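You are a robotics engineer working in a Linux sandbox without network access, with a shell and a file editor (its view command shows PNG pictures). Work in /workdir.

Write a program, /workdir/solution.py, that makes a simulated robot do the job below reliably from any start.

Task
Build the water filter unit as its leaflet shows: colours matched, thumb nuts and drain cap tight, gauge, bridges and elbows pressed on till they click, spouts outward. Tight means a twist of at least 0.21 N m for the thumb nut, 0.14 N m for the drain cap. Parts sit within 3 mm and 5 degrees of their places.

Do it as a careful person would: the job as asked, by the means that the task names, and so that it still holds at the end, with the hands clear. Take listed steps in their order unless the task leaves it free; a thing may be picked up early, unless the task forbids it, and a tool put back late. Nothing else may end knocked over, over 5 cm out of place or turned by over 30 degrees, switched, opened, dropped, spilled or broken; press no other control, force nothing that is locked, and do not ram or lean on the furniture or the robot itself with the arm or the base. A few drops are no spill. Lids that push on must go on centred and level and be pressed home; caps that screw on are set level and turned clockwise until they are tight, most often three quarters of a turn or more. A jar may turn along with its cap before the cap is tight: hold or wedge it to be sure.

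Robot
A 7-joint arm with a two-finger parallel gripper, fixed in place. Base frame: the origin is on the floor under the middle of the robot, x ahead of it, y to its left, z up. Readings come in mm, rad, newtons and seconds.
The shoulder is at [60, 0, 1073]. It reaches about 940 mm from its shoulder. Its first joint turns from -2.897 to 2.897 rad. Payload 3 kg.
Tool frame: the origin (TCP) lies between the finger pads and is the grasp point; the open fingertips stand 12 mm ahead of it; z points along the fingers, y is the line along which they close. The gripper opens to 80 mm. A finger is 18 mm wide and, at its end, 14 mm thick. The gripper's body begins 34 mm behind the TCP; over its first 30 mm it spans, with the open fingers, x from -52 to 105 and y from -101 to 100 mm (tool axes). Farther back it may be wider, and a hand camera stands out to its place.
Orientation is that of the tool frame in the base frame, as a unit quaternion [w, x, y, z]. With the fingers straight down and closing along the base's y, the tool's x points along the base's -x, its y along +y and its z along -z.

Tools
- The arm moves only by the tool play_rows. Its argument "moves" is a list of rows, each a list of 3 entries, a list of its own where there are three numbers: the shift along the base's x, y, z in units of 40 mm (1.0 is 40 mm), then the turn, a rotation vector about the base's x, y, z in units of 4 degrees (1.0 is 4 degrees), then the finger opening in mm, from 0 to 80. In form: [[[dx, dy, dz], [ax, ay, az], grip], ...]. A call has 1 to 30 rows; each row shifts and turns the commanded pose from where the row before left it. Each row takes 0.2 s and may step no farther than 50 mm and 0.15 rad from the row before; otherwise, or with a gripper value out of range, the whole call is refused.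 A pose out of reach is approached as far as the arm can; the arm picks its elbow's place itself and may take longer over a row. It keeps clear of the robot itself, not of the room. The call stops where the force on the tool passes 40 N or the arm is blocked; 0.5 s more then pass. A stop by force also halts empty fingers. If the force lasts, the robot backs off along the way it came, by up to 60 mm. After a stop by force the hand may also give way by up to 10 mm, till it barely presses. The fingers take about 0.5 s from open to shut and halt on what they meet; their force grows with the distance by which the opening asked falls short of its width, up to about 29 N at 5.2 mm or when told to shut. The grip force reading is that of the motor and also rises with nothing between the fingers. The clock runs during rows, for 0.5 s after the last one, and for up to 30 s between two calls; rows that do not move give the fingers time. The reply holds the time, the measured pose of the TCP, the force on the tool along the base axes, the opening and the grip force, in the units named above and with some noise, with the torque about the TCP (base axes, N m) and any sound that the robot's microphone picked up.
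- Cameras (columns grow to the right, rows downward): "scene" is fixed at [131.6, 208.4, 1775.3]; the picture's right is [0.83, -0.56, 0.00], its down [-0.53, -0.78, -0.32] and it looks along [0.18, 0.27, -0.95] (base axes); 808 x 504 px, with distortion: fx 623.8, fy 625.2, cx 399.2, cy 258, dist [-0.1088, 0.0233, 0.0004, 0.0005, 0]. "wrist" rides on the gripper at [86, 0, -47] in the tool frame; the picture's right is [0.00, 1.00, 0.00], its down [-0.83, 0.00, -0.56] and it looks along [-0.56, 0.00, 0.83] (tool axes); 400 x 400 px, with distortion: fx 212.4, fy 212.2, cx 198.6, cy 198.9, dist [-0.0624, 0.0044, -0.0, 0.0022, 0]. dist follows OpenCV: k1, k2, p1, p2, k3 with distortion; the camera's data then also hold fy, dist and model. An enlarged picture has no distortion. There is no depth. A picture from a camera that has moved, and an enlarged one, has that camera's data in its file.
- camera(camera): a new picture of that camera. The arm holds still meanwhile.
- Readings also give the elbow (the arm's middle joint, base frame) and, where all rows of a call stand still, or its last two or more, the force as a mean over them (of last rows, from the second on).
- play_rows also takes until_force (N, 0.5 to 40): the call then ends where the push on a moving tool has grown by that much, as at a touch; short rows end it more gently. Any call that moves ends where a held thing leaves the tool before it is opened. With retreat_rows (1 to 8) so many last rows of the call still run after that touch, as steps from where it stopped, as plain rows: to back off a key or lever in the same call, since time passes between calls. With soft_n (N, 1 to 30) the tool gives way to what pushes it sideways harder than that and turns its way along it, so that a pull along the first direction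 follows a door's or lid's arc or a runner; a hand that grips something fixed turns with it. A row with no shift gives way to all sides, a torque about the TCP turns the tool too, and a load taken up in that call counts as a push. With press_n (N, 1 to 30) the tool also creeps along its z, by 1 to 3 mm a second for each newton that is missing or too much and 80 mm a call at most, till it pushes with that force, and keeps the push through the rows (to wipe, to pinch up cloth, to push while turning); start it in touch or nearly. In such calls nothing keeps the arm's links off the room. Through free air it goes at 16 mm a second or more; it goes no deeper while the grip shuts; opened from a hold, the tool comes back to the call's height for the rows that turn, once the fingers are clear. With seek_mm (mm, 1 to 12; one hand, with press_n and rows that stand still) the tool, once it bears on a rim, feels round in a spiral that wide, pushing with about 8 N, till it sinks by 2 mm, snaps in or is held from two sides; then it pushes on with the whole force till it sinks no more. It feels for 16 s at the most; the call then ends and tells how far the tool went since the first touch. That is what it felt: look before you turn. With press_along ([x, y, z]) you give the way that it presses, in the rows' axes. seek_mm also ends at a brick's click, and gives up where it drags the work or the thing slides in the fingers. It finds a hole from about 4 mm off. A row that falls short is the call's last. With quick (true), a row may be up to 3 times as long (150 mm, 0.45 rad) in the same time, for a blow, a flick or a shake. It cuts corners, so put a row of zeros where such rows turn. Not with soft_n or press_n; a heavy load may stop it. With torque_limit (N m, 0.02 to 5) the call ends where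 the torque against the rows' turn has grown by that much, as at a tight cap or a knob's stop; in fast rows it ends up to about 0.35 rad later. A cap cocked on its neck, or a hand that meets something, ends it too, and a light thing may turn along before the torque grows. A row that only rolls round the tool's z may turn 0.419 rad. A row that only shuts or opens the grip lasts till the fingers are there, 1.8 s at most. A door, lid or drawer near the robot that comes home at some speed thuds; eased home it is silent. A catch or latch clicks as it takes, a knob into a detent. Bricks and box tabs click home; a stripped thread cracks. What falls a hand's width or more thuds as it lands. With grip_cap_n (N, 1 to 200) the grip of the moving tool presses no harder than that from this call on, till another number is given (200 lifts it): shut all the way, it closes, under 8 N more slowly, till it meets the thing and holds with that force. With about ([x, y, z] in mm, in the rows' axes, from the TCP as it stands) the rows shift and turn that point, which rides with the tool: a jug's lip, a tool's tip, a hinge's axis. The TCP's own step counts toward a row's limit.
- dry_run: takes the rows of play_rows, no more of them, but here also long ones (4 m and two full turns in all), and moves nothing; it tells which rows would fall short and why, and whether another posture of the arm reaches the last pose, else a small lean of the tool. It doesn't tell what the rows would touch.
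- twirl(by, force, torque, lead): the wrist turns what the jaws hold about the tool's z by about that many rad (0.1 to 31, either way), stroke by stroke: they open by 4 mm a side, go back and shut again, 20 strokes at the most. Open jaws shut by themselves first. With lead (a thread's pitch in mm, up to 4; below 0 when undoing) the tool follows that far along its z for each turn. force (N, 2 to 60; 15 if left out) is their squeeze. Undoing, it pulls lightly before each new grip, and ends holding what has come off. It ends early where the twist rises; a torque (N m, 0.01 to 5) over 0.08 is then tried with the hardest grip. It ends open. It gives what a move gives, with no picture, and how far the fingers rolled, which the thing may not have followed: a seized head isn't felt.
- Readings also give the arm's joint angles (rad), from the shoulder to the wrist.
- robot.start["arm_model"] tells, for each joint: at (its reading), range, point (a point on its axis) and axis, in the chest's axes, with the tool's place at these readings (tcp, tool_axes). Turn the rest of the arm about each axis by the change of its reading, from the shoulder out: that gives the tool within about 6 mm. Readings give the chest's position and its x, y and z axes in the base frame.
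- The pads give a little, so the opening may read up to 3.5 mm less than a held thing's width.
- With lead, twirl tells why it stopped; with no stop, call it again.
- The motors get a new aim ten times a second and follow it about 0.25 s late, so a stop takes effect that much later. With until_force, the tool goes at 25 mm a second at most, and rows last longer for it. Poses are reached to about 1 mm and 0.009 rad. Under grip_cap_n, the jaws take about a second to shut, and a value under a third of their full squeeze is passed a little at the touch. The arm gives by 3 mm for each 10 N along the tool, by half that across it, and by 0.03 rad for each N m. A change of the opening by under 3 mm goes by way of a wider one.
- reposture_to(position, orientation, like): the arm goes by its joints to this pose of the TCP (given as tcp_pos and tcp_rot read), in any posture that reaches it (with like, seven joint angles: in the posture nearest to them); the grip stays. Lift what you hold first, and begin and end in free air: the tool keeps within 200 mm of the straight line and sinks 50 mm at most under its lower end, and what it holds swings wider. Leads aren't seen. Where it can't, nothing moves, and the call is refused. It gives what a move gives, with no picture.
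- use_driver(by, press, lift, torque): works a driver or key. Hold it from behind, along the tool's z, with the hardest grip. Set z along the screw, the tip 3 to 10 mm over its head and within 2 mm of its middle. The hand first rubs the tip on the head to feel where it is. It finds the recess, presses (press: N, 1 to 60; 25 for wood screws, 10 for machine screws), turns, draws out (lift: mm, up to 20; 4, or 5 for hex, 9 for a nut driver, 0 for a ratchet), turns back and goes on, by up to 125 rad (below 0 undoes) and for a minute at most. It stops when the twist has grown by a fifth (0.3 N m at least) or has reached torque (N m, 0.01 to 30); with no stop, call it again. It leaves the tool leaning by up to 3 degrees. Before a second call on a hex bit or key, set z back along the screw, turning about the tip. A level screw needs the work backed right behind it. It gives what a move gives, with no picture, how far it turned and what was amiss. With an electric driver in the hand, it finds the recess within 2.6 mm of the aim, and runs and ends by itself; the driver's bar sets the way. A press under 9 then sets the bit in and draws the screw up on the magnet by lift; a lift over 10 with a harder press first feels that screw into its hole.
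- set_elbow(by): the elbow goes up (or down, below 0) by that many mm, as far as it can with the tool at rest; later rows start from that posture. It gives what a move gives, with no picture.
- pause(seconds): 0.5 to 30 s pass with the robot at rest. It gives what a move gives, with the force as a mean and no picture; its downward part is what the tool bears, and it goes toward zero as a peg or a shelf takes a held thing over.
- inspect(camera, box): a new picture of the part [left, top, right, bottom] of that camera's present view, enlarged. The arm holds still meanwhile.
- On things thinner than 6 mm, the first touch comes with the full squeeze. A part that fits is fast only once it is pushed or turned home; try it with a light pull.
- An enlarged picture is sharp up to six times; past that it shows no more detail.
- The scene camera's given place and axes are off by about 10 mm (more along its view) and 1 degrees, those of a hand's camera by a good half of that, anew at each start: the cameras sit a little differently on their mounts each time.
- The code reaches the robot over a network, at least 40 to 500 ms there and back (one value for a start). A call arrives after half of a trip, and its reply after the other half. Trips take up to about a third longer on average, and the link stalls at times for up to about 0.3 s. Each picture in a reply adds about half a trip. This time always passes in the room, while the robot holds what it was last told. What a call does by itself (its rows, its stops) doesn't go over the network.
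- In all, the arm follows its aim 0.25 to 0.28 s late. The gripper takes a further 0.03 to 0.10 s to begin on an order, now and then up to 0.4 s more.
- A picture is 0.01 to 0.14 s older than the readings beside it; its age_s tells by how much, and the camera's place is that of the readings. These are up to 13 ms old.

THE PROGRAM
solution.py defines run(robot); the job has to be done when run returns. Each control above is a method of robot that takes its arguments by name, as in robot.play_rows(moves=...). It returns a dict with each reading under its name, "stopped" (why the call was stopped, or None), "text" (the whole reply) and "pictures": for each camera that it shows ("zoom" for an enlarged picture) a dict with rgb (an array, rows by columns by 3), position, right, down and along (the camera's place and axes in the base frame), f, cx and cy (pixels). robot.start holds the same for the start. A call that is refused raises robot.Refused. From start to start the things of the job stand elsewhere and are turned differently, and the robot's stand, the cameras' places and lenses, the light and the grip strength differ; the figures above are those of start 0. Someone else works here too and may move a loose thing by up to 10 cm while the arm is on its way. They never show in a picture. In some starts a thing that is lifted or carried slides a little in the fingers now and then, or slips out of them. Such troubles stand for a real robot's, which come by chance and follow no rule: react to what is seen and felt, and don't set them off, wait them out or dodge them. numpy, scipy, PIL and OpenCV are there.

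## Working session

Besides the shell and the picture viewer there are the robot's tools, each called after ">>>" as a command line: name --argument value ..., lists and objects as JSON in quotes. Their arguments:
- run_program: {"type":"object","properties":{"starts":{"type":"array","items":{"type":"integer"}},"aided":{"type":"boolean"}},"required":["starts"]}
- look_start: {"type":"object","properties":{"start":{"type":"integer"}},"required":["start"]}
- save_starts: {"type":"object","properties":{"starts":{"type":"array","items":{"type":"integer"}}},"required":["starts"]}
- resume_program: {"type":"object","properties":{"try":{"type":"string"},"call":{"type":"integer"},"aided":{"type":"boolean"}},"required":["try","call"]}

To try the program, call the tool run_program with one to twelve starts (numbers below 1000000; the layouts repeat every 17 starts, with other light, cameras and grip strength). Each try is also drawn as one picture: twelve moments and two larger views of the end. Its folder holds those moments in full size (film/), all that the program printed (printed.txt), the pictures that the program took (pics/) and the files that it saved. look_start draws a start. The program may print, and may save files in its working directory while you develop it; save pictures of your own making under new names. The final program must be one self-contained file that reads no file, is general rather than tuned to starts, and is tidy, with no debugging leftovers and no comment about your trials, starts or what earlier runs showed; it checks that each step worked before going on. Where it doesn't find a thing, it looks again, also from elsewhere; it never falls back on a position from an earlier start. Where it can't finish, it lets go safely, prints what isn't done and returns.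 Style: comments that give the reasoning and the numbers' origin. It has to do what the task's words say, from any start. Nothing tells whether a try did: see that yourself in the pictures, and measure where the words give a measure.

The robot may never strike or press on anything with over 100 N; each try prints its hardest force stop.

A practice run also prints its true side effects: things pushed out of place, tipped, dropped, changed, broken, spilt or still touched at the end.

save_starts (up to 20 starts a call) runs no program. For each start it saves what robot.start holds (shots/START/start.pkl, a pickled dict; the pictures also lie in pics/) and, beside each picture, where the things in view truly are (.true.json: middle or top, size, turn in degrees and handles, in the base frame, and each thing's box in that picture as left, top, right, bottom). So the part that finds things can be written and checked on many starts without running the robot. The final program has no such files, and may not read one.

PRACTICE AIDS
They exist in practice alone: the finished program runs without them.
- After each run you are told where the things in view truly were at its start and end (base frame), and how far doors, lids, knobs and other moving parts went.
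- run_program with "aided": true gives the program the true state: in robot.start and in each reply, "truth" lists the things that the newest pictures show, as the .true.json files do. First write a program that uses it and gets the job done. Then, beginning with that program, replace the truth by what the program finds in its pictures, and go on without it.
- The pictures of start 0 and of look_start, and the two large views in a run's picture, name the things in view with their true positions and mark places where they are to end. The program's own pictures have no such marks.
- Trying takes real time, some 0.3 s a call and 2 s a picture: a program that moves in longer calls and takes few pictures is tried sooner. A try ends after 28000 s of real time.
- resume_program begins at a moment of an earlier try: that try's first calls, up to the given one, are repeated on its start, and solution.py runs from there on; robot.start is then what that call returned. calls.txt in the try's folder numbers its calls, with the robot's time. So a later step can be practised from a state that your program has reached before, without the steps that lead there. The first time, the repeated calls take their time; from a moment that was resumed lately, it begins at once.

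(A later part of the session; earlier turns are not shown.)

```bash
cd /workdir && cat src/00_head.py src/10_vision.py src/20_arm.py
```

```text
"""Builds the water filter unit in the leaflet's order."""
import itertools
import re
from dataclasses import dataclass, replace
from functools import cached_property, lru_cache

import cv2
import numpy as np
from scipy import ndimage
from scipy.optimize import least_squares
from scipy.spatial import ConvexHull
from scipy.spatial.transform import Rotation

# Lengths are in mm, angles in rad and forces in N, unless a name says otherwise.
UP = np.array([0.0, 0.0, 1.0])
DEG = np.pi / 180


# ---------------------------------------------------------------- poses

def unit(v):
    return np.asarray(v, float) / np.linalg.norm(v)


def wrap(angle, period=2 * np.pi):
    return (angle + period / 2) % period - period / 2


def heading(v):
    return np.arctan2(v[1], v[0])


def turn(rotvec):
    return Rotation.from_rotvec(rotvec).as_matrix()


def rotvec(matrix):
    return Rotation.from_matrix(matrix).as_rotvec()


def swing(a, b):
    """The least rotation vector that turns the direction a into b."""
    axis = np.cross(a, b)
    return axis / (np.linalg.norm(axis) + 1e-12) * np.arctan2(np.linalg.norm(axis), a @ b)


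class Pose:
    """A rigid placement: pose(points) maps points, pose @ other chains placements."""

    def __init__(self, p=(0, 0, 0), R=None):
        self.p = np.array(p, float)
        self.R = np.eye(3) if R is None else np.array(R, float)

    @staticmethod
    def flat(x, y, z, yaw=0.0):
        return Pose((x, y, z), turn(yaw * UP))

    @staticmethod
    def about(point, spin):
        """The motion that turns things by this rotation vector about the point."""
        return Pose(point - turn(spin) @ point, turn(spin))

    def __call__(self, points):
        return np.asarray(points, float) @ self.R.T + self.p

    def __matmul__(self, other):
        return Pose(self(other.p), self.R @ other.R)

    def inv(self):
        return Pose(-self.p @ self.R, self.R.T)

    def shifted(self, by):
        return Pose(self.p + by, self.R)

    def raised(self, by):
        return self.shifted(by * UP)

    def nudged(self, six):
        """Shifted and turned along and about its own axes."""
        return self @ Pose(six[:3], turn(six[3:6]))

    @property
    def yaw(self):
        return heading(self.R[:, 0])

    @property
    def tilt(self):
        return np.arccos(np.clip(self.R[2, 2], -1, 1).round(9))


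# ---------------------------------------------------------------- pictures

class View:
    """A picture and the camera that took it; fix corrects the camera's given place."""

    def __init__(self, picture, fix=None):
        self.rgb = np.ascontiguousarray(picture["rgb"])
        axes = np.array([picture[k] for k in ("right", "down", "along")], float).T
        u, _, vt = np.linalg.svd(axes)
        self.given = Pose(picture["position"], u @ vt)
        self.pose = self.given if fix is None else self.given.nudged(fix)
        self.f = np.array([picture["f"], picture.get("fy", picture["f"])], float)
        # The camera's data count from the first pixel's corner, arrays from its middle.
        self.c = np.array([picture["cx"], picture["cy"]]) - 0.5
        self.dist = np.array(picture.get("dist", np.zeros(5)), float)
        self.size = np.array(self.rgb.shape[1::-1])
        self.smooth = cv2.GaussianBlur(self.rgb.astype(np.float32), (0, 0), 0.8)
        self.gain = np.ones(3, np.float32)
        self.hiders, self.tool, self.maps = [], None, {}

    def balance(self, gain=None):
        """Sets the colour balance, if none is given from the pale grey of bench and paper."""
        pixels = self.smooth[::4, ::4].reshape(-1, 3)
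        value = pixels.max(1)
        pale = pixels[(np.ptp(pixels, axis=1) < 0.25 * value) & (value > 0.75 * np.median(value))]
        pale = np.median(pale if len(pale) > 50 else pixels, axis=0) + 1
        self.gain = pale.mean() / pale if gain is None else gain
        self.grey, self.maps = pale.mean(), {}

    def paint(self, colour):
        """How much each pixel looks like this paint."""
        if colour not in self.maps:
            # The light is uneven, so black and white are told from what lies within 10 degrees.
            small = cv2.medianBlur(self.rgb.max(2)[::4, ::4], 2 * int(min(self.f[0] / 24, 50)) + 1)
            around = cv2.resize(small, self.rgb.shape[1::-1]).astype(np.float32) + 1
            # A large black thing would pass for its own surroundings.
            around = np.maximum(around, 0.7 * self.grey * (colour == "black"))
            self.maps[colour] = likeness(self.smooth * self.gain, colour, around)
        return self.maps[colour]

    def distort(self, xy):
        k1, k2, p1, p2, k3 = self.dist
        x, y = xy[..., 0], xy[..., 1]
        # The lens polynomial holds only inside the picture, so it is frozen beyond.
        r2 = np.minimum(x * x + y * y, 2.5)
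        k = 1 + r2 * (k1 + r2 * (k2 + r2 * k3))
        return np.stack([x * k + 2 * p1 * x * y + p2 * (r2 + 2 * x * x),
                         y * k + p1 * (r2 + 2 * y * y) + 2 * p2 * x * y], -1)

    def project(self, points, pose=None):
        pose = pose or self.pose
        q = (np.asarray(points, float) - pose.p) @ pose.R
        xy = q[..., :2] / np.maximum(q[..., 2:], 1.0)
        return (self.distort(xy) if self.dist.any() else xy) * self.f + self.c

    def rays(self, uv):
        want = (np.asarray(uv, float) - self.c) / self.f
        xy = want.copy()
        for _ in range(8 if self.dist.any() else 0):
            xy += want - self.distort(xy)
        return np.concatenate([xy, np.ones_like(xy[..., :1])], -1) @ self.pose.R.T

    def on_level(self, uv, z):
        """Where the rays of these pixels meet the level z."""
        d = self.rays(uv)
        return self.pose.p + d * (z - self.pose.p[2]) / np.minimum(d[..., 2:], -1e-3)

    def inside(self, uv, margin=0):
        return np.all((uv >= margin) & (uv <= self.size - 1 - margin), axis=-1)

    def px_per_mm(self, point):
        return self.f[0] / max((point - self.pose.p) @ self.pose.R[:, 2], 20.0)

    def near(self, points, solids, margin):
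        """Those of the solids that show within about margin mm of the points."""
        uv, margin = self.project(points), margin * self.px_per_mm(points.mean(0))
        low, high = uv.min(0) - margin, uv.max(0) + margin
        return [solid for solid in solids for uv in [self.project(solid.points)]
                if np.all((uv.max(0) > low) & (uv.min(0) < high))]

    def cover(self, solids):
        """The mask of the pixels that these solids fill."""
        mask = np.zeros(self.rgb.shape[:2], np.uint8)
        for solid in solids:
            self.fill(mask, solid, 1)
        return mask

    def fill(self, mask, solid, value):
        corners = cv2.convexHull(self.project(solid.points).clip(-3e3, 3e3).astype(np.float32))
        cv2.fillConvexPoly(mask, np.round(corners * 16).astype(np.int32), value, shift=4)

    def sample(self, uv):
        """White-balanced colours at the pixels uv (rows by columns by 2)."""
        uv = np.asarray(uv, np.float32)
        return self.gain * cv2.remap(self.smooth, uv[..., 0], uv[..., 1], cv2.INTER_LINEAR,
                                     borderMode=cv2.BORDER_REPLICATE)


def ramp(x, zero, one):
    return np.clip((x - zero) / (one - zero), 0, 1)


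# Middle and half width of each paint's hue (degrees), and the least saturation.
HUES = {"red": (4, 14, 0.33), "orange": (26, 13, 0.45), "brass": (40, 14, 0.45),
        "yellow": (46, 13, 0.45), "green": (100, 30, 0.35), "teal": (180, 22, 0.4),
        "blue": (220, 20, 0.45)}
PAINTS = {"black", "white", *HUES}


def likeness(rgb, colour, around=128.0):
    """From 0 to 1, how much pixels look like a paint, given the brightness around them."""
    hsv = cv2.cvtColor(np.asarray(rgb, np.float32) / 255, cv2.COLOR_RGB2HSV)
    hue, sat, value = hsv[..., 0], hsv[..., 1], hsv[..., 2] * 255
    if colour == "black":
        return ramp(value / around, 0.66, 0.48) * ramp(sat, 0.5, 0.35)
    if colour == "white":
        return ramp(value / around, 1.06, 1.2) * ramp(sat, 0.25, 0.15)
    middle, half, least = HUES[colour]
    like = (ramp(np.abs(wrap(hue - middle, 360)), half + 4, half - 2)
            * ramp(sat, least - 0.12, least + 0.08) * ramp(value, 12, 28))
    # Where brass mirrors the lamp, it outshines the camera's range and loses its colour.
    glare = colour == "brass" and ramp(value, 205, 240) * ramp(sat, 0.06, 0.14) * (np.abs(hue - 60) < 25)
    return np.maximum(like, glare)


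# ---------------------------------------------------------------- shapes

class Solid:
    """A convex piece of a thing, given by its corners. Nothing is expected of edges at colour None."""

    def __init__(self, points, colour):
        self.points = np.asarray(points, float)
        self.colour, self.only_hides = colour, colour is None
        self.faces = np.unique(ConvexHull(self.points).equations.round(6), axis=0)

    def placed(self, pose, hide=False):
        other = object.__new__(Solid)
        other.points, other.colour, other.only_hides = pose(self.points), self.colour, hide or self.only_hides
        normals = self.faces[:, :3] @ pose.R.T
        other.faces = np.column_stack([normals, self.faces[:, 3] - normals @ pose.p])
        return other

    def depth(self, eye, rays):
        """How far each ray runs till it enters this solid; inf where it misses."""
        slope = rays @ self.faces[:, :3].T
        with np.errstate(divide="ignore", invalid="ignore"):
            t = -(self.faces[:, :3] @ eye + self.faces[:, 3]) / slope
        enter = np.where(slope < 0, t, 0).max(axis=1)
        leave = np.where(slope > 0, t, np.inf).min(axis=1)
        return np.where(enter < leave, enter, np.inf)


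def lathe(profile, colour, at=(0, 0, 0), along_x=False):
    """A turned solid from (height, radius) pairs, upright or lying along x."""
    a = np.arange(40) * 2 * np.pi / 40
    points = np.vstack([np.column_stack([r * np.cos(a), r * np.sin(a), np.full(40, h)])
                        for h, r in profile])
    return Solid((points[:, [2, 0, 1]] if along_x else points) + at, colour)


def block(xs, ys, zs, colour):
    return Solid(list(itertools.product(xs, ys, zs)), colour)


def placed(solids, pose, hide=False):
    return [s.placed(pose, hide) for s in solids]


def front_solid(view, solids, uv):
    """The index of the solid seen at each pixel; len(solids) where there is none."""
    rays = view.rays(uv)
    depths = [s.depth(view.pose.p, rays) for s in solids] + [np.full(len(uv), 1e9)]
    return np.argmin(depths, axis=0)


def outline(view, solids, paints, spacing=5.0):
    """Visible points on the borders of the painted areas.

    Gives the points in space, the normals in the picture (out of the paint) and the paints.
    """
    points, normals, owner = [], [], []
    for i, solid in enumerate(solids):
        if solid.only_hides:
            continue
        uv = view.project(solid.points)
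        ring = cv2.convexHull(uv.astype(np.float32), returnPoints=False).ravel()
        ring = np.append(ring, ring[0])
        sides = np.diff(uv[ring], axis=0)
        lengths = np.linalg.norm(sides, axis=1) + 1e-9
        run = np.append(0, np.cumsum(lengths))
        at = np.linspace(0, run[-1], int(np.clip(run[-1] / spacing, 24, 220)), endpoint=False)
        at += at[1] / 2
        k = np.searchsorted(run, at) - 1
        share = ((at - run[k]) / lengths[k])[:, None]
        points.append(solid.points[ring[k]] * (1 - share) + solid.points[ring[k + 1]] * share)
        normal = sides[k][:, ::-1] * [1, -1] / lengths[k][:, None]
        normals.append(normal * np.sign(np.sum(normal * (uv[ring[k]] - uv.mean(0)), 1))[:, None])
        owner.append(np.full(len(k), i))
    points, normals, owner = np.vstack(points), np.vstack(normals), np.concatenate(owner)
    uv = view.project(points)
    colours = np.array([s.colour or "hidden" for s in solids] + ["beyond"])
    inner, outer = (front_solid(view, solids, uv + px * normals) for px in (-0.7, 1.5))
    within, without = colours[inner], colours[outer]
    # Where two paints meet, the one named first tells the edge.
    ranks = np.array([len(paints) if s.only_hides else (*paints, s.colour).index(s.colour) for s in solids]
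                     + [len(paints)])
    painted = ranks[inner] <= ranks[outer]
    keep = ((inner == owner) & (within != without) & (without != "hidden")
            & (np.minimum(ranks[inner], ranks[outer]) < len(paints)) & view.inside(uv, 4))
    normals = np.where(painted[:, None], normals, -normals)
    return points[keep], normals[keep], np.where(painted, within, without)[keep]


def find_edges(view, uv, normals, paints, reach):
    """Searches along each normal for the paint's end: the offsets (px) and which were found."""
    side = 3
    steps = np.arange(-reach - side, reach + side + 1)
    where = uv[:, None] + normals[:, None] * steps[:, None]
    rgb = view.sample(where)
    k = np.arange(side, len(steps) - side)
    total = np.cumsum(np.pad(rgb, ((0, 0), (1, 0), (0, 0))), axis=1) / side
    inner, outer = total[:, k] - total[:, k - side], total[:, k + side + 1] - total[:, k + 1]
    # Grey parts have no colour to go by, only a step in it.
    step = np.linalg.norm(inner - outer, axis=2) / (np.linalg.norm(inner + outer, axis=2) + 30)
    drop = step / (step + 0.06)
    for paint in set(paints) & PAINTS:
        a, b = inner[paints == paint], outer[paints == paint]
        if paint in HUES:
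            drop[paints == paint] = likeness(a, paint) - likeness(b, paint)
        else:
            drop[paints == paint] *= ((a.max(2) > b.max(2)) == (paint == "white")) * (np.ptp(a, axis=2) < 50)
    drop *= view.inside(where[:, k], 2)
    best = np.argmax(drop * (1 - 0.4 * np.abs(steps[k]) / (reach + 1)), axis=1)
    rows = np.arange(len(uv))
    # The steepest change of colour nearby is the edge itself, whatever the thresholds.
    slope = np.linalg.norm(ndimage.gaussian_filter1d(rgb, 0.8, axis=1, order=1), axis=2)
    near = k[best][:, None] + np.arange(-2, 3)
    peak = near[rows, np.argmax(slope[rows[:, None], near], axis=1)]
    a, b, c = slope[rows, peak - 1], slope[rows, peak], slope[rows, peak + 1]
    fine = np.clip(0.5 * (c - a) / np.maximum(2 * b - a - c, 1e-6), -0.7, 0.7)
    return steps[peak] + fine, drop[rows, best] > 0.4


def fit(views, solids, paints, pose_of, start, prior, reaches=(5, 2.5, 1.2, 0.8), hiders=(),
        camera_of=None):
    """Moves a thing until its outline lies on the pictures' edges.

    pose_of(x) places the thing, prior holds the spread of each number in x about start,
    and reaches are the search widths in mm. With camera_of(view, x) the cameras move too.
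    Gives x and the share of the outline that lies on an edge; that tends to a half where
    little of the outline is in sight.
    """
    start, prior = np.array(start, float), np.array(prior, float)
    x, share, loose = start.copy(), 0.0, np.flatnonzero(prior)
    corners = np.vstack([s.points for s in placed(solids, pose_of(x))])
    screens = [view.near(corners, list(hiders) + view.hiders, 20) for view in views]
    for reach in reaches:
        pose, marks, total = pose_of(x), [], 0
        scene = placed(solids, pose)
        for view, screen in zip(views, screens):
            if camera_of:
                view.pose = camera_of(view, x)
            points, normals, colours = outline(view, scene + screen, paints)
            if len(points) < 6:
                continue
            scale = view.px_per_mm(points.mean(0))
            uv = view.project(points)
            offsets, found = find_edges(view, uv, normals, colours, int(max(reach * scale, 3)))
            total += len(points)
            marks.append((view, pose.inv()(points[found]), normals[found],
                          (uv + normals * offsets[:, None])[found], max(1.0, 0.25 * scale)))
        if sum(len(m[1]) for m in marks) < 10:
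            return x, 10 / (total + 20)

        def misses(x):
            """Distances from outline to edge, in units of a pixel or 0.25 mm, the larger."""
            pose = pose_of(x)
            return np.concatenate([
                np.sum((view.project(pose(points), camera_of and camera_of(view, x)) - edge)
                       * normals, axis=1) / grain for view, points, normals, edge, grain in marks])

        for width in (4 * reach + 1, 2 * reach + 1, reach + 0.5):
            miss = misses(x)
            slopes = np.column_stack([(misses(x + d) - miss) / d.sum()
                                      for d in np.diag(np.minimum(prior, 1) * 1e-3)[loose]])
            # Cauchy weights drop stray edges; neighbouring points are far from independent.
            weight = 0.3 / (1 + (miss / width) ** 2) ** 2
            stiffness = np.diag(1 / np.square(prior[loose]))
            x[loose] -= np.linalg.solve(slopes.T * weight @ slopes + stiffness,
                                        slopes.T @ (weight * miss) + stiffness @ (x - start)[loose])
        share = (np.sum(np.abs(misses(x)) < 2) + 10) / (total + 20)
    if camera_of:
        for view in views:
            view.pose = camera_of(view, x)
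    return x, share


# ---------------------------------------------------------------- the arm's build

class Chain:
    """The arm's kinematics, from the model that the robot gives."""

    def __init__(self, start):
        model = start["arm_model"]
        chest = Pose(start["chest position"], np.array(start["chest axes"]).T)
        self.zero = np.array(model["at"])
        self.low, self.high = np.array(model["range"]).T
        self.middle = (self.low + self.high) / 2
        self.points = chest(model["point"])
        self.axes = np.array([unit(a) for a in model["axis"]]) @ chest.R.T
        self.tool = chest @ Pose(model["tcp"], turn(rotvec(np.array(model["tool_axes"]).T)))
        # Each joint's twist, as a 4 by 4 matrix.
        self.twists = np.zeros((7, 4, 4))
        self.twists[:, :3, :3] = np.cross(np.eye(3), self.axes[:, None])
        self.twists[:, :3, 3] = np.cross(self.points, self.axes)
        self.shoulder, self.centre = self.points[0], self.tool.inv()(self.points[5])

    def forward(self, q):
        """For joint angles (n by 7): the joints' points and axes, the tool's place and axes."""
        angles = (q - self.zero).T[..., None, None]
        K = self.twists[:, None]
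        links = np.eye(4) + np.sin(angles) * K + (1 - np.cos(angles)) * (K @ K)
        links = np.array(list(itertools.accumulate(links, np.matmul)))
        R, t = links[..., :3, :3], links[..., :3, 3]
        points, axes = ((R @ v[:, None, :, None])[..., 0].swapaxes(0, 1) for v in (self.points, self.axes))
        return points + t.swapaxes(0, 1), axes, R[-1] @ self.tool.p + t[-1], R[-1] @ self.tool.R

    def poses(self, q):
        return list(map(Pose, *self.forward(q)[2:]))

    def within_reach(self, p, R):
        """The wrist's centre lies on a circle round the tool's z; can the arm stretch to it?"""
        shoulder = np.einsum("ni,nij->nj", self.shoulder - p, R)
        upper, fore = np.linalg.norm(np.diff(self.points[[0, 3, 5]], axis=0), axis=1)
        across = np.hypot(*shoulder.T[:2]) - np.hypot(*self.centre[:2])
        return np.hypot(across, shoulder[:, 2] - self.centre[2]) < upper + fore

    def seeds(self, p, R, swivel):
        """Postures with the elbow up and, for a swivel of 0, over the arm's own plane."""
        q = np.tile([0, 0.5, swivel, 1.6, 0, 0.8, 0], (len(p), 1))
        bearing = np.arctan2(*(p - self.shoulder).T[1::-1])
        q[:, 0] = bearing - 0.4 * swivel
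        q[:, 6] = self.middle[6] + wrap(bearing - np.arctan2(-R[:, 0, 1], R[:, 1, 1]) - self.middle[6])
        return q

    def solve(self, p, R, seeds, drift=False):
        """Joint angles for each place and axes of the tool, and whether they reach it.

        The third joint stays at its seed, which sets the elbow's swivel, unless it is to drift
        as it does when the arm plays rows: then all joints move as little as they can.
        """
        q = np.array(np.broadcast_to(seeds, (len(p), 7)), float)
        # The arm is straight at 0.47 rad of the elbow; the wrist keeps a reserve for drift.
        low, high = self.low + [.1, .1, 0, .45, .1, .1, .15], self.high - [.1, .1, 0, .05, .1, .1, .15]
        for _ in range(16):
            points, axes, tcp, tool = self.forward(q)
            spin = R @ tool.transpose(0, 2, 1)
            miss = np.hstack([(p - tcp) / 200, (spin - spin.transpose(0, 2, 1))[:, [2, 0, 1], [1, 2, 0]] / 2])
            if np.abs(miss).max() < 1e-3:
                break
            slopes = np.concatenate([np.cross(axes, tcp[:, None] - points) / 200, axes], 2)
            slopes[:, 2] *= drift
            normal = slopes.transpose(0, 2, 1) @ slopes + 1e-3 * np.eye(6)
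            step = (slopes @ np.linalg.solve(normal, miss[..., None]))[..., 0]
            step *= 0.4 / np.maximum(np.abs(step).max(1, keepdims=True), 0.4)
            q = np.clip(q + step, low, high)
        return q, (np.abs(miss).max(1) < 3e-3) & (np.trace(spin, axis1=1, axis2=2) > 2)

    def rolls(self, q):
        """The last joint's usable range; as the hand rises, it takes over up to half of the fifth one's turn."""
        return (self.low[6] + 0.25 - 0.5 * np.minimum(q[..., 4], 0),
                self.high[6] - 0.25 - 0.5 * np.maximum(q[..., 4], 0))

    def forearm(self, q):
        """Balls that cover the wrist and the forearm in each posture."""
        points, axes, tcp, R = self.forward(q)
        wrist = np.stack([axes[:, 4], axes[:, 5], np.cross(axes[:, 4], axes[:, 5])], 2)
        # The wrist's housing runs on from its centre to the tool's axis.
        housing = np.append((points[:, 5] + tcp + R[..., 2] * self.centre[2]) / 2, np.full((len(q), 1), 48), 1)
        return np.concatenate([in_frames(FOREARM_BALLS, points[:, 5], wrist), housing[:, None]], 1)


def grid(*values):
    return np.array(list(itertools.product(*map(np.atleast_1d, values))), float)


def stacked(poses):
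    return np.array([pose.p for pose in poses]), np.array([pose.R for pose in poses])


def in_frames(balls, origins, axes):
    centres = balls[:, :3] @ axes.transpose(0, 2, 1) + origins[:, None]
    return np.concatenate([centres, np.broadcast_to(balls[:, 3:], (*centres.shape[:2], 1))], 2)


# The robot's shape as balls (x, y, z, radius): the gripper's given sizes, the rest as the cameras show it.
FINGERTIP = 12.3
FINGER_BALLS = np.vstack([grid([-5, 5], [4, 10], [8.3, 1, -5], 4)]
                         + [grid([-5, 5], 9 + 0.64 * back, -back, 5) for back in (5, 12, 19, 26, 33)])
HAND_BALLS = np.vstack([
    grid([-21, -7, 7, 21], np.linspace(-92, 92, 15), -44, 10.5),  # the palm
    grid(0, np.linspace(-72, 72, 5), [-68, -98], 32),             # the body
    grid(-41, [-11, 11], [-51, -68, -85], 13),                    # the box at its back
    grid([79, 94], [-10, 10], [-51, -66], 13), [(52, 0, -80, 22)],  # the camera on its stalk
    grid(-48, [-48, 48], -115, 22), grid(0, 0, [-140, -190, -245], 47)])  # the last link
# From the wrist's centre: along the forearm, along the wrist's axis, across both.
FOREARM_BALLS = np.vstack([
    [(25 * np.cos(a), -30, 25 * np.sin(a), 25) for a in np.arange(8) * np.pi / 4],  # the wrist's free end
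    [(0, -8, 0, 49), (0, 20, 0, 49), (0, 50, 0, 52), (0, 80, 0, 52), (-50, 78, 0, 50), (-100, 72, 0, 48),
     (-150, 55, 0, 48), (-200, 20, 0, 58), (-250, 0, 0, 60), (-310, 0, 0, 62), (-384, 0, 0, 65)]])


def finger_balls(opening):
    finger = FINGER_BALLS + [0, opening / 2, 0, 0]
    return np.vstack([finger, finger * [1, -1, 1, 1]])


def finger_solids(opening):
    """What the gripper hides from its own camera, in the tool's frame."""
    solids = [block((-29, 29), (-102, 102), (-126, -36), None)]
    for side in (-1, 1):
        for half, corners in ((8, [(0, 12.3), (13.5, 12.3), (0, -8.5), (14, -8.5)]),
                              (10, [(7, -5), (15, -1), (20, -37), (38, -37)])):
            solids.append(Solid([(x, side * (opening / 2 + y), z)
                                 for x in (-half, half) for y, z in corners], None))
    return solids


def hand_axes(yaw, lean=0.0):
    """The fingers point down and, with lean, toward yaw; the camera is on the far side of that."""
    return turn(yaw * UP) @ turn([0, -lean, 0]) @ np.diag([-1.0, 1, -1])


# ---------------------------------------------------------------- moving

class Setback(Exception):
    """A try went wrong in a way that a fresh look and another try may mend."""


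class Arm:
    """Moves the tool and keeps the newest readings."""

    def __init__(self, robot):
        self.robot, self.state = robot, robot.start
        self.chain = Chain(robot.start)
        self.grip = float(np.clip(robot.start["width"], 0, 80))
        self.clicks, self.at_rest = 0, False

    @property
    def pose(self):
        w, x, y, z = self.state["tcp_rot"]
        return Pose(self.state["tcp_pos"], Rotation.from_quat([x, y, z, w]).as_matrix())

    @property
    def q(self):
        return np.array(self.state["joint angles"], float)

    @property
    def width(self):
        return self.state["width"]

    def call(self, name, **arguments):
        """Runs a control; tells whether it ran to its end."""
        try:
            self.state = getattr(self.robot, name)(**arguments)
        except self.robot.Refused as refusal:
            raise Setback(f"a move was refused: {refusal}") from None
        heard = "".join(re.findall(r"heard:.*", self.state["text"]))
        self.clicks += bool(re.search("snap|click", heard))
        self.at_rest = name == "pause"
        return not self.state["stopped"]

    def rest(self):
        """The arm still creeps by some tenths of a mm when a move returns."""
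        if not self.at_rest:
            self.call("pause", seconds=0.5)

    def play(self, steps, **how):
        """Plays (shift, turn) steps as rows, whose units are 40 mm and 4 degrees."""
        rows = [[(np.asarray(shift) / 40).tolist(), (np.asarray(spin) / (4 * DEG)).tolist(),
                 self.grip] for shift, spin in steps]
        return all(self.call("play_rows", moves=rows[i:i + 30], **how)
                   for i in range(0, len(rows), 30))

    def follow(self, poses, step=40.0, **how):
        """Goes through these poses on straight lines, in rows of at most step mm and 0.14 rad."""
        steps = []
        for a, b in zip([self.pose] + poses, poses):
            shift, spin = b.p - a.p, rotvec(b.R @ a.R.T)
            n = int(max(np.linalg.norm(shift) / step, np.linalg.norm(spin) / 0.14)) + 1
            steps += [(shift / n, spin / n)] * n
        return self.play(steps, **how)

    def rise(self, by, step=30.0, **how):
        return self.follow([self.pose.raised(by)], step, **how)

    def stand(self, rows, **how):
        return self.play([(np.zeros(3), np.zeros(3))] * rows, **how)

    def fingers(self, opening):
        before, self.grip = self.grip, float(np.clip(opening, 0, 80))
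        if self.grip != before:
            self.stand(1)

    def go(self, pose, q):
        """Goes to the pose on a straight line in the joints, into the posture nearest to q."""
        x, y, z, w = Rotation.from_matrix(pose.R).as_quat()
        try:
            return self.call("reposture_to", position=pose.p.tolist(), orientation=[w, x, y, z], like=q.tolist())
        except Setback:
            # Where the robot refuses that, rows take the tool along the same way.
            return self.follow([*self.chain.poses(np.linspace(self.q, q, 9)[1:-1]), pose])

    def settle(self, goal, within, points=((0, 0, 0),)):
        """Brings these points of the tool's frame to within so many mm of where the goal has them.

        Rows end up to some mm off; moves by the joints end within a mm, differently each time.
        """
        aim = goal
        for _ in range(5):
            if not self.go(aim, self.q):
                return False
            if within < 1:
                self.rest()
            miss = np.linalg.norm((self.pose(points) - goal(points)) * [1, 1, 0.4], axis=1).max()
            if miss < within or miss > 4 + within:
                break
            aim = Pose(aim.p + 0.4 * (goal.p - self.pose.p), turn(0.4 * rotvec(goal.R @ self.pose.R.T)) @ aim.R)
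        return miss < 2 + within
```

```bash
cd /workdir && cat src/30_parts.py src/32_steps.py src/40_room.py src/50_sight.py
```

```text
# ---------------------------------------------------------------- the kit
# Sizes are as measured in close pictures. Each part's origin is the middle of its foot.

@dataclass(eq=False)
class Kind:
    name: str
    solids: list
    paints: tuple      # the colours by which it is found
    width: float = 0   # between the pads
    waist: tuple = ()  # from which height to which the pads can bear on it
    grips: tuple = ()  # the TCP's usual height over its foot, and a higher one for tight places
    period: float = 0  # the turn after which it looks the same; 0 for round things
    count: int = 1
    spans: tuple = ()  # other ways to take it: the hand's yaw, the x of the grip's middle and its width
    twist: float = 0   # the torque (N m) at which it counts as tight, if it is screwed on
    falls: tuple = (90, 180)  # the turns about its x (degrees) in which it can lie after a fall

    @cached_property
    def corners(self):
        points = np.vstack([solid.points for solid in self.solids])
        return points[ConvexHull(points).vertices]

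    @cached_property
    def rests(self):
        """The poses in which it can rest on the level 0, the upright one first."""
        poses = [Pose(R=turn([angle * DEG, 0, 0])) for angle in (0, *self.falls)]
        return [pose.raised(-pose(self.corners)[:, 2].min()) for pose in poses]

    @cached_property
    def undersides(self):
        """The outward normals of the faces on which it can rest: those that its centre is right over."""
        faces, centre = ConvexHull(self.corners).equations, np.append(self.centre(), 1)
        below = centre - (faces @ centre)[:, None] * faces * [1, 1, 1, 0]
        return faces[(below @ faces.T).max(1) < 0.01, :3]

    def centre(self, paint=None):
        """The middle of its volume, or of that part of it which has this paint."""
        hulls = [ConvexHull(solid.points) for solid in self.solids if paint in (None, solid.colour)]
        return np.average([hull.points.mean(0) for hull in hulls], 0, [hull.volume for hull in hulls])

    def mark(self, rest):
        """The paint that shows best in that pose, and its middle; a fallen gauge hides its dial."""
        paint = "brass" if self is GAUGE and rest.tilt else self.paints[0]
        return paint, rest(self.centre(paint))

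    def turned(self, rest, point):
        """Things in that pose, at all yaws that can be told apart, with their mark at the point."""
        rest = rest.shifted(-self.mark(rest)[1])
        return [Thing(self, Pose.flat(*point, yaw) @ rest)
                for yaw in np.arange(0, Thing(self, rest).period or 0.1, 30.1 * DEG)]


def cartridge(colour):
    return Kind(f"{colour} cartridge", [
        lathe([(24.4, 22.2), (120.2, 22.2)], colour), lathe([(0, 22), (24.4, 22)], "plastic"),
        lathe([(120.2, 22), (126, 22), (130, 18)], "plastic"),
        lathe([(130, 7), (147, 7), (148.7, 5.5)], "plastic")], (colour, "plastic"),
        44, (0, 126), (117, 124), falls=(90,))


def pipe_leg(x, colour):
    return lathe([(0, 8.5), (28, 8.5), (30, 6.5)], colour, (x, 0, 0))


def elbow(colour):
    return Kind(f"{colour} elbow", [
        pipe_leg(0, colour), lathe([(0, 6), (17, 6)], colour, (0, 0, 21.5), True),
        lathe([(17, 4), (23, 4)], "plastic", (0, 0, 21.5), True)], (colour, "plastic"),
        17, (0, 28), (20, 27), 2 * np.pi, spans=((np.pi / 2, 7.2, 31.5),), falls=(90, -90, 180))


CAP = Kind("drain cap", [lathe([(0, 13.6), (15.5, 13.6), (18, 11.1)], "black")], ("black",),
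           27, (0, 16), (15.5, 19), twist=0.14)
GAUGE = Kind("gauge", [lathe([(28, 16.5), (28.3, 16.5)], "white"), lathe([(15, 19), (26, 19), (28, 17.4)], "steel"),
                       lathe([(0, 12), (15, 12)], "brass")], ("white", "brass", "steel"), 38, (15, 26), (23, 30))
CARTRIDGES = {colour: cartridge(colour) for colour in ("orange", "black", "teal", "green")}
RING = Kind("seal ring", [lathe([(0, 13), (0.5, 13.5), (7.3, 13.5), (7.8, 13)], "red"),
                          lathe([(7.8, 7.5), (7.9, 7.5)], None)], ("red",),
            27, (0, 7.5), (13.6,), count=4, falls=(90,))
HEAD = Kind("head", [block((-156, 156), (-21, 21), (0, 22), "white")]
            + [block(xs, (-21, 21), (22, 22.3), colour)
               for xs, colour in (((-124, -106), "red"), ((106, 124), "blue"))]
            + [lathe([(22, 4), (33, 4), (34, 3)], "steel", (x, 0, 0))
               for x in (-96, -72, -40, -16, 16, 40, 72, 96)],
            ("red", "blue", "white"), 42, (0, 22), (18, 27), 2 * np.pi,
            spans=((0, -25, 42), (0, 25, 42)), falls=())
NUT = Kind("thumb nut", [lathe([(5.5, 14.8), (15, 14.8)], "brass"), lathe([(0, 8), (5.5, 8)], "brass")],
           ("brass",), 30, (5.5, 15), (15, 20), count=2, twist=0.21)
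BRIDGE = Kind("bridge", [pipe_leg(-16, "yellow"), pipe_leg(16, "yellow"),
                         lathe([(-16, 7), (16, 7)], "yellow", (0, 0, 22), True)], ("yellow",),
              14, (15, 28), (21, 27), np.pi, 3, ((np.pi / 2, 0, 49),))
ELBOWS = {colour: elbow(colour) for colour in ("red", "blue")}
KINDS = [HEAD, *CARTRIDGES.values(), GAUGE, CAP, BRIDGE, NUT, RING, *ELBOWS.values()]

# The base's frame: x runs from IN to OUT, z is the height over the bench.
PLATE_TOP, SOCKET_TOP, SHOULDER, SPIGOT_TOP = 26.0, 42.0, 156.0, 174.7
HEAD_SEAT, HEAD_TOP, NIPPLE_TOP, STUD_TOP = 164.6, 186.6, 198.6, 203.0
ROW_Y, SOCKET_XS, POST_XS = 24.0, (-84, -28, 28, 84), (-142, 142)
LABEL_SPOTS = np.array([(-134, -34, 26.4), (134, -34, 26.4)])
LABELS = [block((x - 12, x + 12), (y - 12, y + 12), (z - 0.1, z), colour)
          for (x, y, z), colour in zip(LABEL_SPOTS, ("red", "blue"))]
PLATE = block((-160, 160), (-60, 60), (0, PLATE_TOP), "plate")
SOCKETS = [lathe([(26, 26.7), (SOCKET_TOP, 26.7)], "socket", (x, ROW_Y, 0)) for x in SOCKET_XS]
STUBS = [lathe([(26, 4), (38, 4)], "brass", (-58, -33, 0)), lathe([(26, 4.7), (35, 4.7), (36, 4)], "brass", (58, -33, 0))]
POSTS = [lathe(profile, "post", (x, ROW_Y, 0)) for x in POST_XS
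         for profile in ([(26, 7), (HEAD_SEAT, 7)], [(HEAD_SEAT, 4), (STUD_TOP, 4)])]
BASE = Kind("base", [*LABELS, PLATE, *SOCKETS, *STUBS, *POSTS], ("red", "blue", "orange", "teal", "green", "brass"),
            period=2 * np.pi)


@dataclass(eq=False)
class Thing:
    kind: Kind
    pose: Pose

    @property
    def corners(self):
        return self.pose(self.kind.corners)

    @property
    def middle(self):
        return self.pose((self.kind.corners.min(0) + self.kind.corners.max(0)) / 2)

    @property
    def bottom(self):
        return self.corners[:, 2].min()

    @property
    def top(self):
        return self.corners[:, 2].max()

    @property
    def stands(self):
        return self.pose.tilt < 3 * DEG

    @property
    def period(self):
        """The turn about the upright after which it looks the same; 0 for a round thing on its foot or head."""
        return self.kind.period if abs(self.pose.R[2, 2]) > 0.95 else 2 * np.pi

    @property
    def solids(self):
        return placed(self.kind.solids, self.pose)

    @property
    def hiders(self):
        return placed(self.kind.solids, self.pose, hide=True)

    def settled(self, levels):
        """The thing tipped onto the nearest face that it can rest on, on the nearest of these levels."""
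        down = min(self.kind.undersides @ self.pose.R.T, key=lambda normal: normal[2])
        thing = Thing(self.kind, Pose.about(self.middle, swing(down, -UP)) @ self.pose)
        return Thing(self.kind, thing.pose.raised(min(levels - thing.bottom, key=abs)))
@dataclass(eq=False)
class Step:
    kind: Kind
    seat: Pose    # where the part's foot ends, in the base's frame
    mouth: float  # the height at which its foot meets the socket, spigot or stud
    host: Kind    # what carries that socket, spigot or stud

    @property
    def clicks(self):
        return self.kind in (GAUGE, BRIDGE, *ELBOWS.values())


def leaflet(colours):
    """The leaflet's steps 2 to 8; within each, the order is free."""
    def row(kind, x, seat, mouth, host, yaw=0.0):
        return Step(kind, Pose.flat(x, ROW_Y, seat, yaw), mouth, host)

    sockets = [(x, CARTRIDGES[colour]) for x, colour in zip(SOCKET_XS, colours)]
    return [[Step(CAP, Pose((58, -33, PLATE_TOP)), 36, BASE), Step(GAUGE, Pose((-58, -33, PLATE_TOP)), 38, BASE)],
            [row(kind, x, PLATE_TOP, SOCKET_TOP, BASE) for x, kind in sockets],
            [row(RING, x, SHOULDER, SPIGOT_TOP, kind) for x, kind in sockets],
            [row(HEAD, 0, HEAD_SEAT, STUD_TOP, BASE)],
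            [row(NUT, x, HEAD_TOP, STUD_TOP, HEAD) for x in POST_XS],
            [row(BRIDGE, x, HEAD_TOP, NIPPLE_TOP, HEAD) for x in (-56, 0, 56)],
            [row(ELBOWS["red"], -96, HEAD_TOP, NIPPLE_TOP, HEAD, np.pi),
             row(ELBOWS["blue"], 96, HEAD_TOP, NIPPLE_TOP, HEAD)]]
# ---------------------------------------------------------------- room to move
# Whatever stands on the bench counts as solid from the bench up, so a hand that is clear at
# its lowest point was clear all the way down.

# The least gaps, given how well each is placed, and those beyond which more room counts for nothing.
FINGER_GAPS, HAND_GAPS, ARM_GAPS = (1.5, 8.0), (5.0, 22.0), (6.0, 30.0)


def strain(gap, limits):
    """0 where there is all the room wanted, 1 where it is barely enough, inf below that."""
    need, want = limits
    return np.where(gap < need, np.inf, ramp(gap, want, need) ** 2)


@lru_cache(256)
def columns_of(kind, pose):
    """A thing as columns with rounded boxes for their plan: x, y, yaw, half sides, rounding, top."""
    rows = []
    for solid in placed(kind.solids, pose):
        plan = solid.points[:, :2].astype(np.float32)
        (x, y), (a, b), angle = cv2.minAreaRect(plan)
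        is_round = cv2.contourArea(cv2.convexHull(plan)) < 0.85 * a * b
        r = min(a, b) / 2 * is_round
        rows.append((x, y, angle * DEG, a / 2 - r, b / 2 - r, r, solid.points[:, 2].max()))
    return np.array(rows, np.float32)


def gaps(balls, columns, reach=40.0):
    """For each set of balls (sets by balls by 4), the least distance to a column, up to reach."""
    size = balls[..., 3:] + reach
    low, high = (balls[..., :3] - size).min((0, 1)), (balls[..., :3] + size).max((0, 1))
    span = np.hypot(columns[:, 3:4], columns[:, 4:5]) + columns[:, 5:6]
    near = np.all((columns[:, :2] + span > low[:2]) & (columns[:, :2] - span < high[:2]), 1)
    x, y, yaw, a, b, r, top = columns[near & (columns[:, 6] > low[2])].T
    balls = balls.astype(np.float32)
    dx, dy, dz = balls[..., :1] - x, balls[..., 1:2] - y, balls[..., 2:3] - top
    u = np.abs(dx * np.cos(yaw) + dy * np.sin(yaw)) - a
    v = np.abs(dy * np.cos(yaw) - dx * np.sin(yaw)) - b
    side = np.hypot(np.maximum(u, 0), np.maximum(v, 0)) + np.minimum(np.maximum(u, v), 0) - r
    gap = np.hypot(np.maximum(side, 0), np.maximum(dz, 0)) + np.minimum(np.maximum(side, dz), 0)
    return np.min(gap - balls[..., 3:], axis=(1, 2), initial=reach)


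class Relief:
    """The distance to the furniture, from a map of its heights in a frame on the bench."""

    EDGES, LEVELS = np.arange(-660, 661, 12.0), np.arange(0, 420, 4.0)

    def __init__(self, frame, tops):
        self.frame, self.tops = frame, tops
        self.spacing = np.array([12.0, 12.0, 4.0])
        self.field = ndimage.distance_transform_edt(tops[..., None] <= self.LEVELS, self.spacing).astype(np.float32)

    def without(self, place, radius):
        """The same, but with nothing low within that radius of the place."""
        x, y = self.EDGES[:-1] + 6 - self.frame.inv()(place)[:2, None]
        return Relief(self.frame, self.tops * ((np.hypot(x[:, None], y) > radius) | (self.tops > 70)))

    def gaps(self, balls):
        first = np.array([self.EDGES[:2].mean(), self.EDGES[:2].mean(), 0])
        where = (self.frame.inv()(balls[..., :3]) - first) / self.spacing
        distance = ndimage.map_coordinates(self.field, np.moveaxis(where, -1, 0), order=1, mode="nearest")
        return np.min(distance - balls[..., 3], axis=1)
# ---------------------------------------------------------------- seeing

class Eyes:
    """Takes pictures and corrects what the robot says of the hand camera's place."""

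    def __init__(self, robot, arm):
        self.robot, self.arm = robot, arm
        self.lens = View(robot.start["pictures"]["wrist"])
        self.mount = arm.pose.inv() @ self.lens.given
        self.offset, self.fix = np.zeros(3), np.zeros(6)
        self.gain = np.ones(3, np.float32)

    def develop(self, picture):
        view = View({**picture, "position": picture["position"] - self.offset}, self.fix)
        view.tool = self.arm.pose
        view.hiders = placed(finger_solids(self.arm.width), view.tool, hide=True)
        view.balance(self.gain)
        return view

    def wide(self):
        self.arm.rest()
        return self.develop(self.robot.camera(camera="wrist")["pictures"]["wrist"])

    def zoom(self, points, margin):
        """An enlarged picture of these points and margin mm about them; 68 px is the sharpest."""
        self.arm.rest()
        camera = (self.arm.pose @ self.mount).nudged(self.fix)
        points = np.atleast_2d(points)
        uv = self.lens.project(points, camera)
        depth = max(((points - camera.p) @ camera.R[:, 2]).min(), 30)
        size = self.lens.size.min()
        half = np.clip(np.ptp(uv, axis=0).max() / 2 + margin * self.lens.f[0] / depth, 34, size / 2)
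        middle = np.clip((uv.min(0) + uv.max(0)) / 2, half, size - half)
        box = [int(a) for a in (*(middle - half), *(middle + half))]
        return self.develop(self.robot.inspect(camera="wrist", box=box)["pictures"]["zoom"])

    def scene(self):
        view = View(self.robot.camera(camera="scene")["pictures"]["scene"])
        view.balance()
        return view

    def pose_for(self, point, axes, z):
        """The tool's pose with these axes and at the level z whose camera looks straight at the point."""
        along = axes @ self.mount.R[:, 2]
        place = point - axes @ self.mount.p
        return Pose(place + along * (z - place[2]) / along[2], axes)

    def calibrate(self, views, base):
        """Fits the camera's mount and the base's pose to many views of the two labels."""
        # The camera's given place and the TCP's reading differ by a steady mm or so.
        slopes = np.vstack([np.hstack([v.tool.R, np.eye(3)]) for v in views] + [0.1 * np.eye(6)[3:]])
        apart = np.concatenate([v.given.p - v.tool.p for v in views] + [np.zeros(3)])
        self.mount.p, self.offset = np.split(np.linalg.lstsq(slopes, apart, rcond=None)[0], 2)
        seen = []
        for view in views:
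            view.given = view.given.shifted(-self.offset)
            for spot, label in zip(LABEL_SPOTS, LABELS):
                places, areas = blobs(view, label.colour, base(spot)[2])
                miss = np.linalg.norm(places - base(spot), axis=1) + 1e3 * (abs(areas - 520) > 200)
                if miss.min(initial=1e3) < 30:
                    seen.append((view, spot, view.project(places[miss.argmin()])))
        if len(seen) < 6:
            raise Setback("the base's labels were seen too seldom")

        def pose_of(x):
            return base.nudged([*x[:3], 0, 0, x[3]])

        def camera_of(view, x):
            return view.given.nudged(x[4:])

        def misses(x):
            return np.concatenate([x / prior] + [
                (view.project(pose_of(x)(spot), camera_of(view, x)) - uv) / view.px_per_mm(base(spot))
                for view, spot, uv in seen])

        prior = np.array([20, 20, 20, 0.1, 6, 6, 6, 0.012, 0.012, 0.012])
        x = least_squares(misses, np.zeros(10), x_scale=prior, loss="soft_l1").x
        x, share = fit(views, BASE.solids, ("red", "blue"), pose_of, x, prior, (3, 1.5, 1, 1),
                       camera_of=camera_of)
        if share < 0.55:
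            raise Setback("the views of the base's labels disagree")
        self.fix = x[4:]
        return pose_of(x)


def blobs(view, colour, z, free=1):
    """The middles and areas of this paint's patches, taken to lie at the level z."""
    mask = (view.paint(colour) > 0.5).astype(np.uint8) & free
    _, _, stats, middles = cv2.connectedComponentsWithStats(mask)
    keep = stats[1:, cv2.CC_STAT_AREA] >= 4
    places = view.on_level(middles[1:][keep], z)
    scale = np.array([view.px_per_mm(p) for p in places])
    return places, stats[1:, cv2.CC_STAT_AREA][keep] / scale ** 2


def between_marks(red, blue, z):
    """The frame at the level z midway between a red mark and a blue one, with x toward the blue."""
    return Pose.flat(*(red + blue)[:2] / 2, z, heading(blue - red))


def labelled(red, blue, level):
    """The base's pose, given where its labels are."""
    return between_marks(red, blue, level) @ Pose(-LABEL_SPOTS.mean(0) * [1, 1, 0])


def find_base(views, level):
    """A red and a blue label the right way apart on a dark plate; None if there is no such pair."""
    reds, blues = ([p for view in views for p, area in zip(*blobs(view, label.colour, level + PLATE_TOP))
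                    if 120 < area < 900] for label in LABELS)
    plate = grid(np.linspace(-110, 110, 12), [-45, -30, -15, 0], PLATE_TOP)
    best, most = None, 0.45
    for red, blue in itertools.product(reds, blues):
        misfit = abs(np.linalg.norm(blue - red) / np.ptp(LABEL_SPOTS[:, 0]) - 1)
        if misfit > 0.08:
            continue
        pose, dark = labelled(red, blue, level), np.zeros(len(plate), bool)
        for view in views:
            uv = view.project(pose(plate))
            rgb = view.sample(uv[None])[0]
            dark |= view.inside(uv) & (rgb.max(1) < 0.8 * view.grey) & (np.ptp(rgb, axis=1) < 0.3 * rgb.max(1))
        if dark.mean() - 3 * misfit > most:
            best, most = pose, dark.mean() - 3 * misfit
    return best
```

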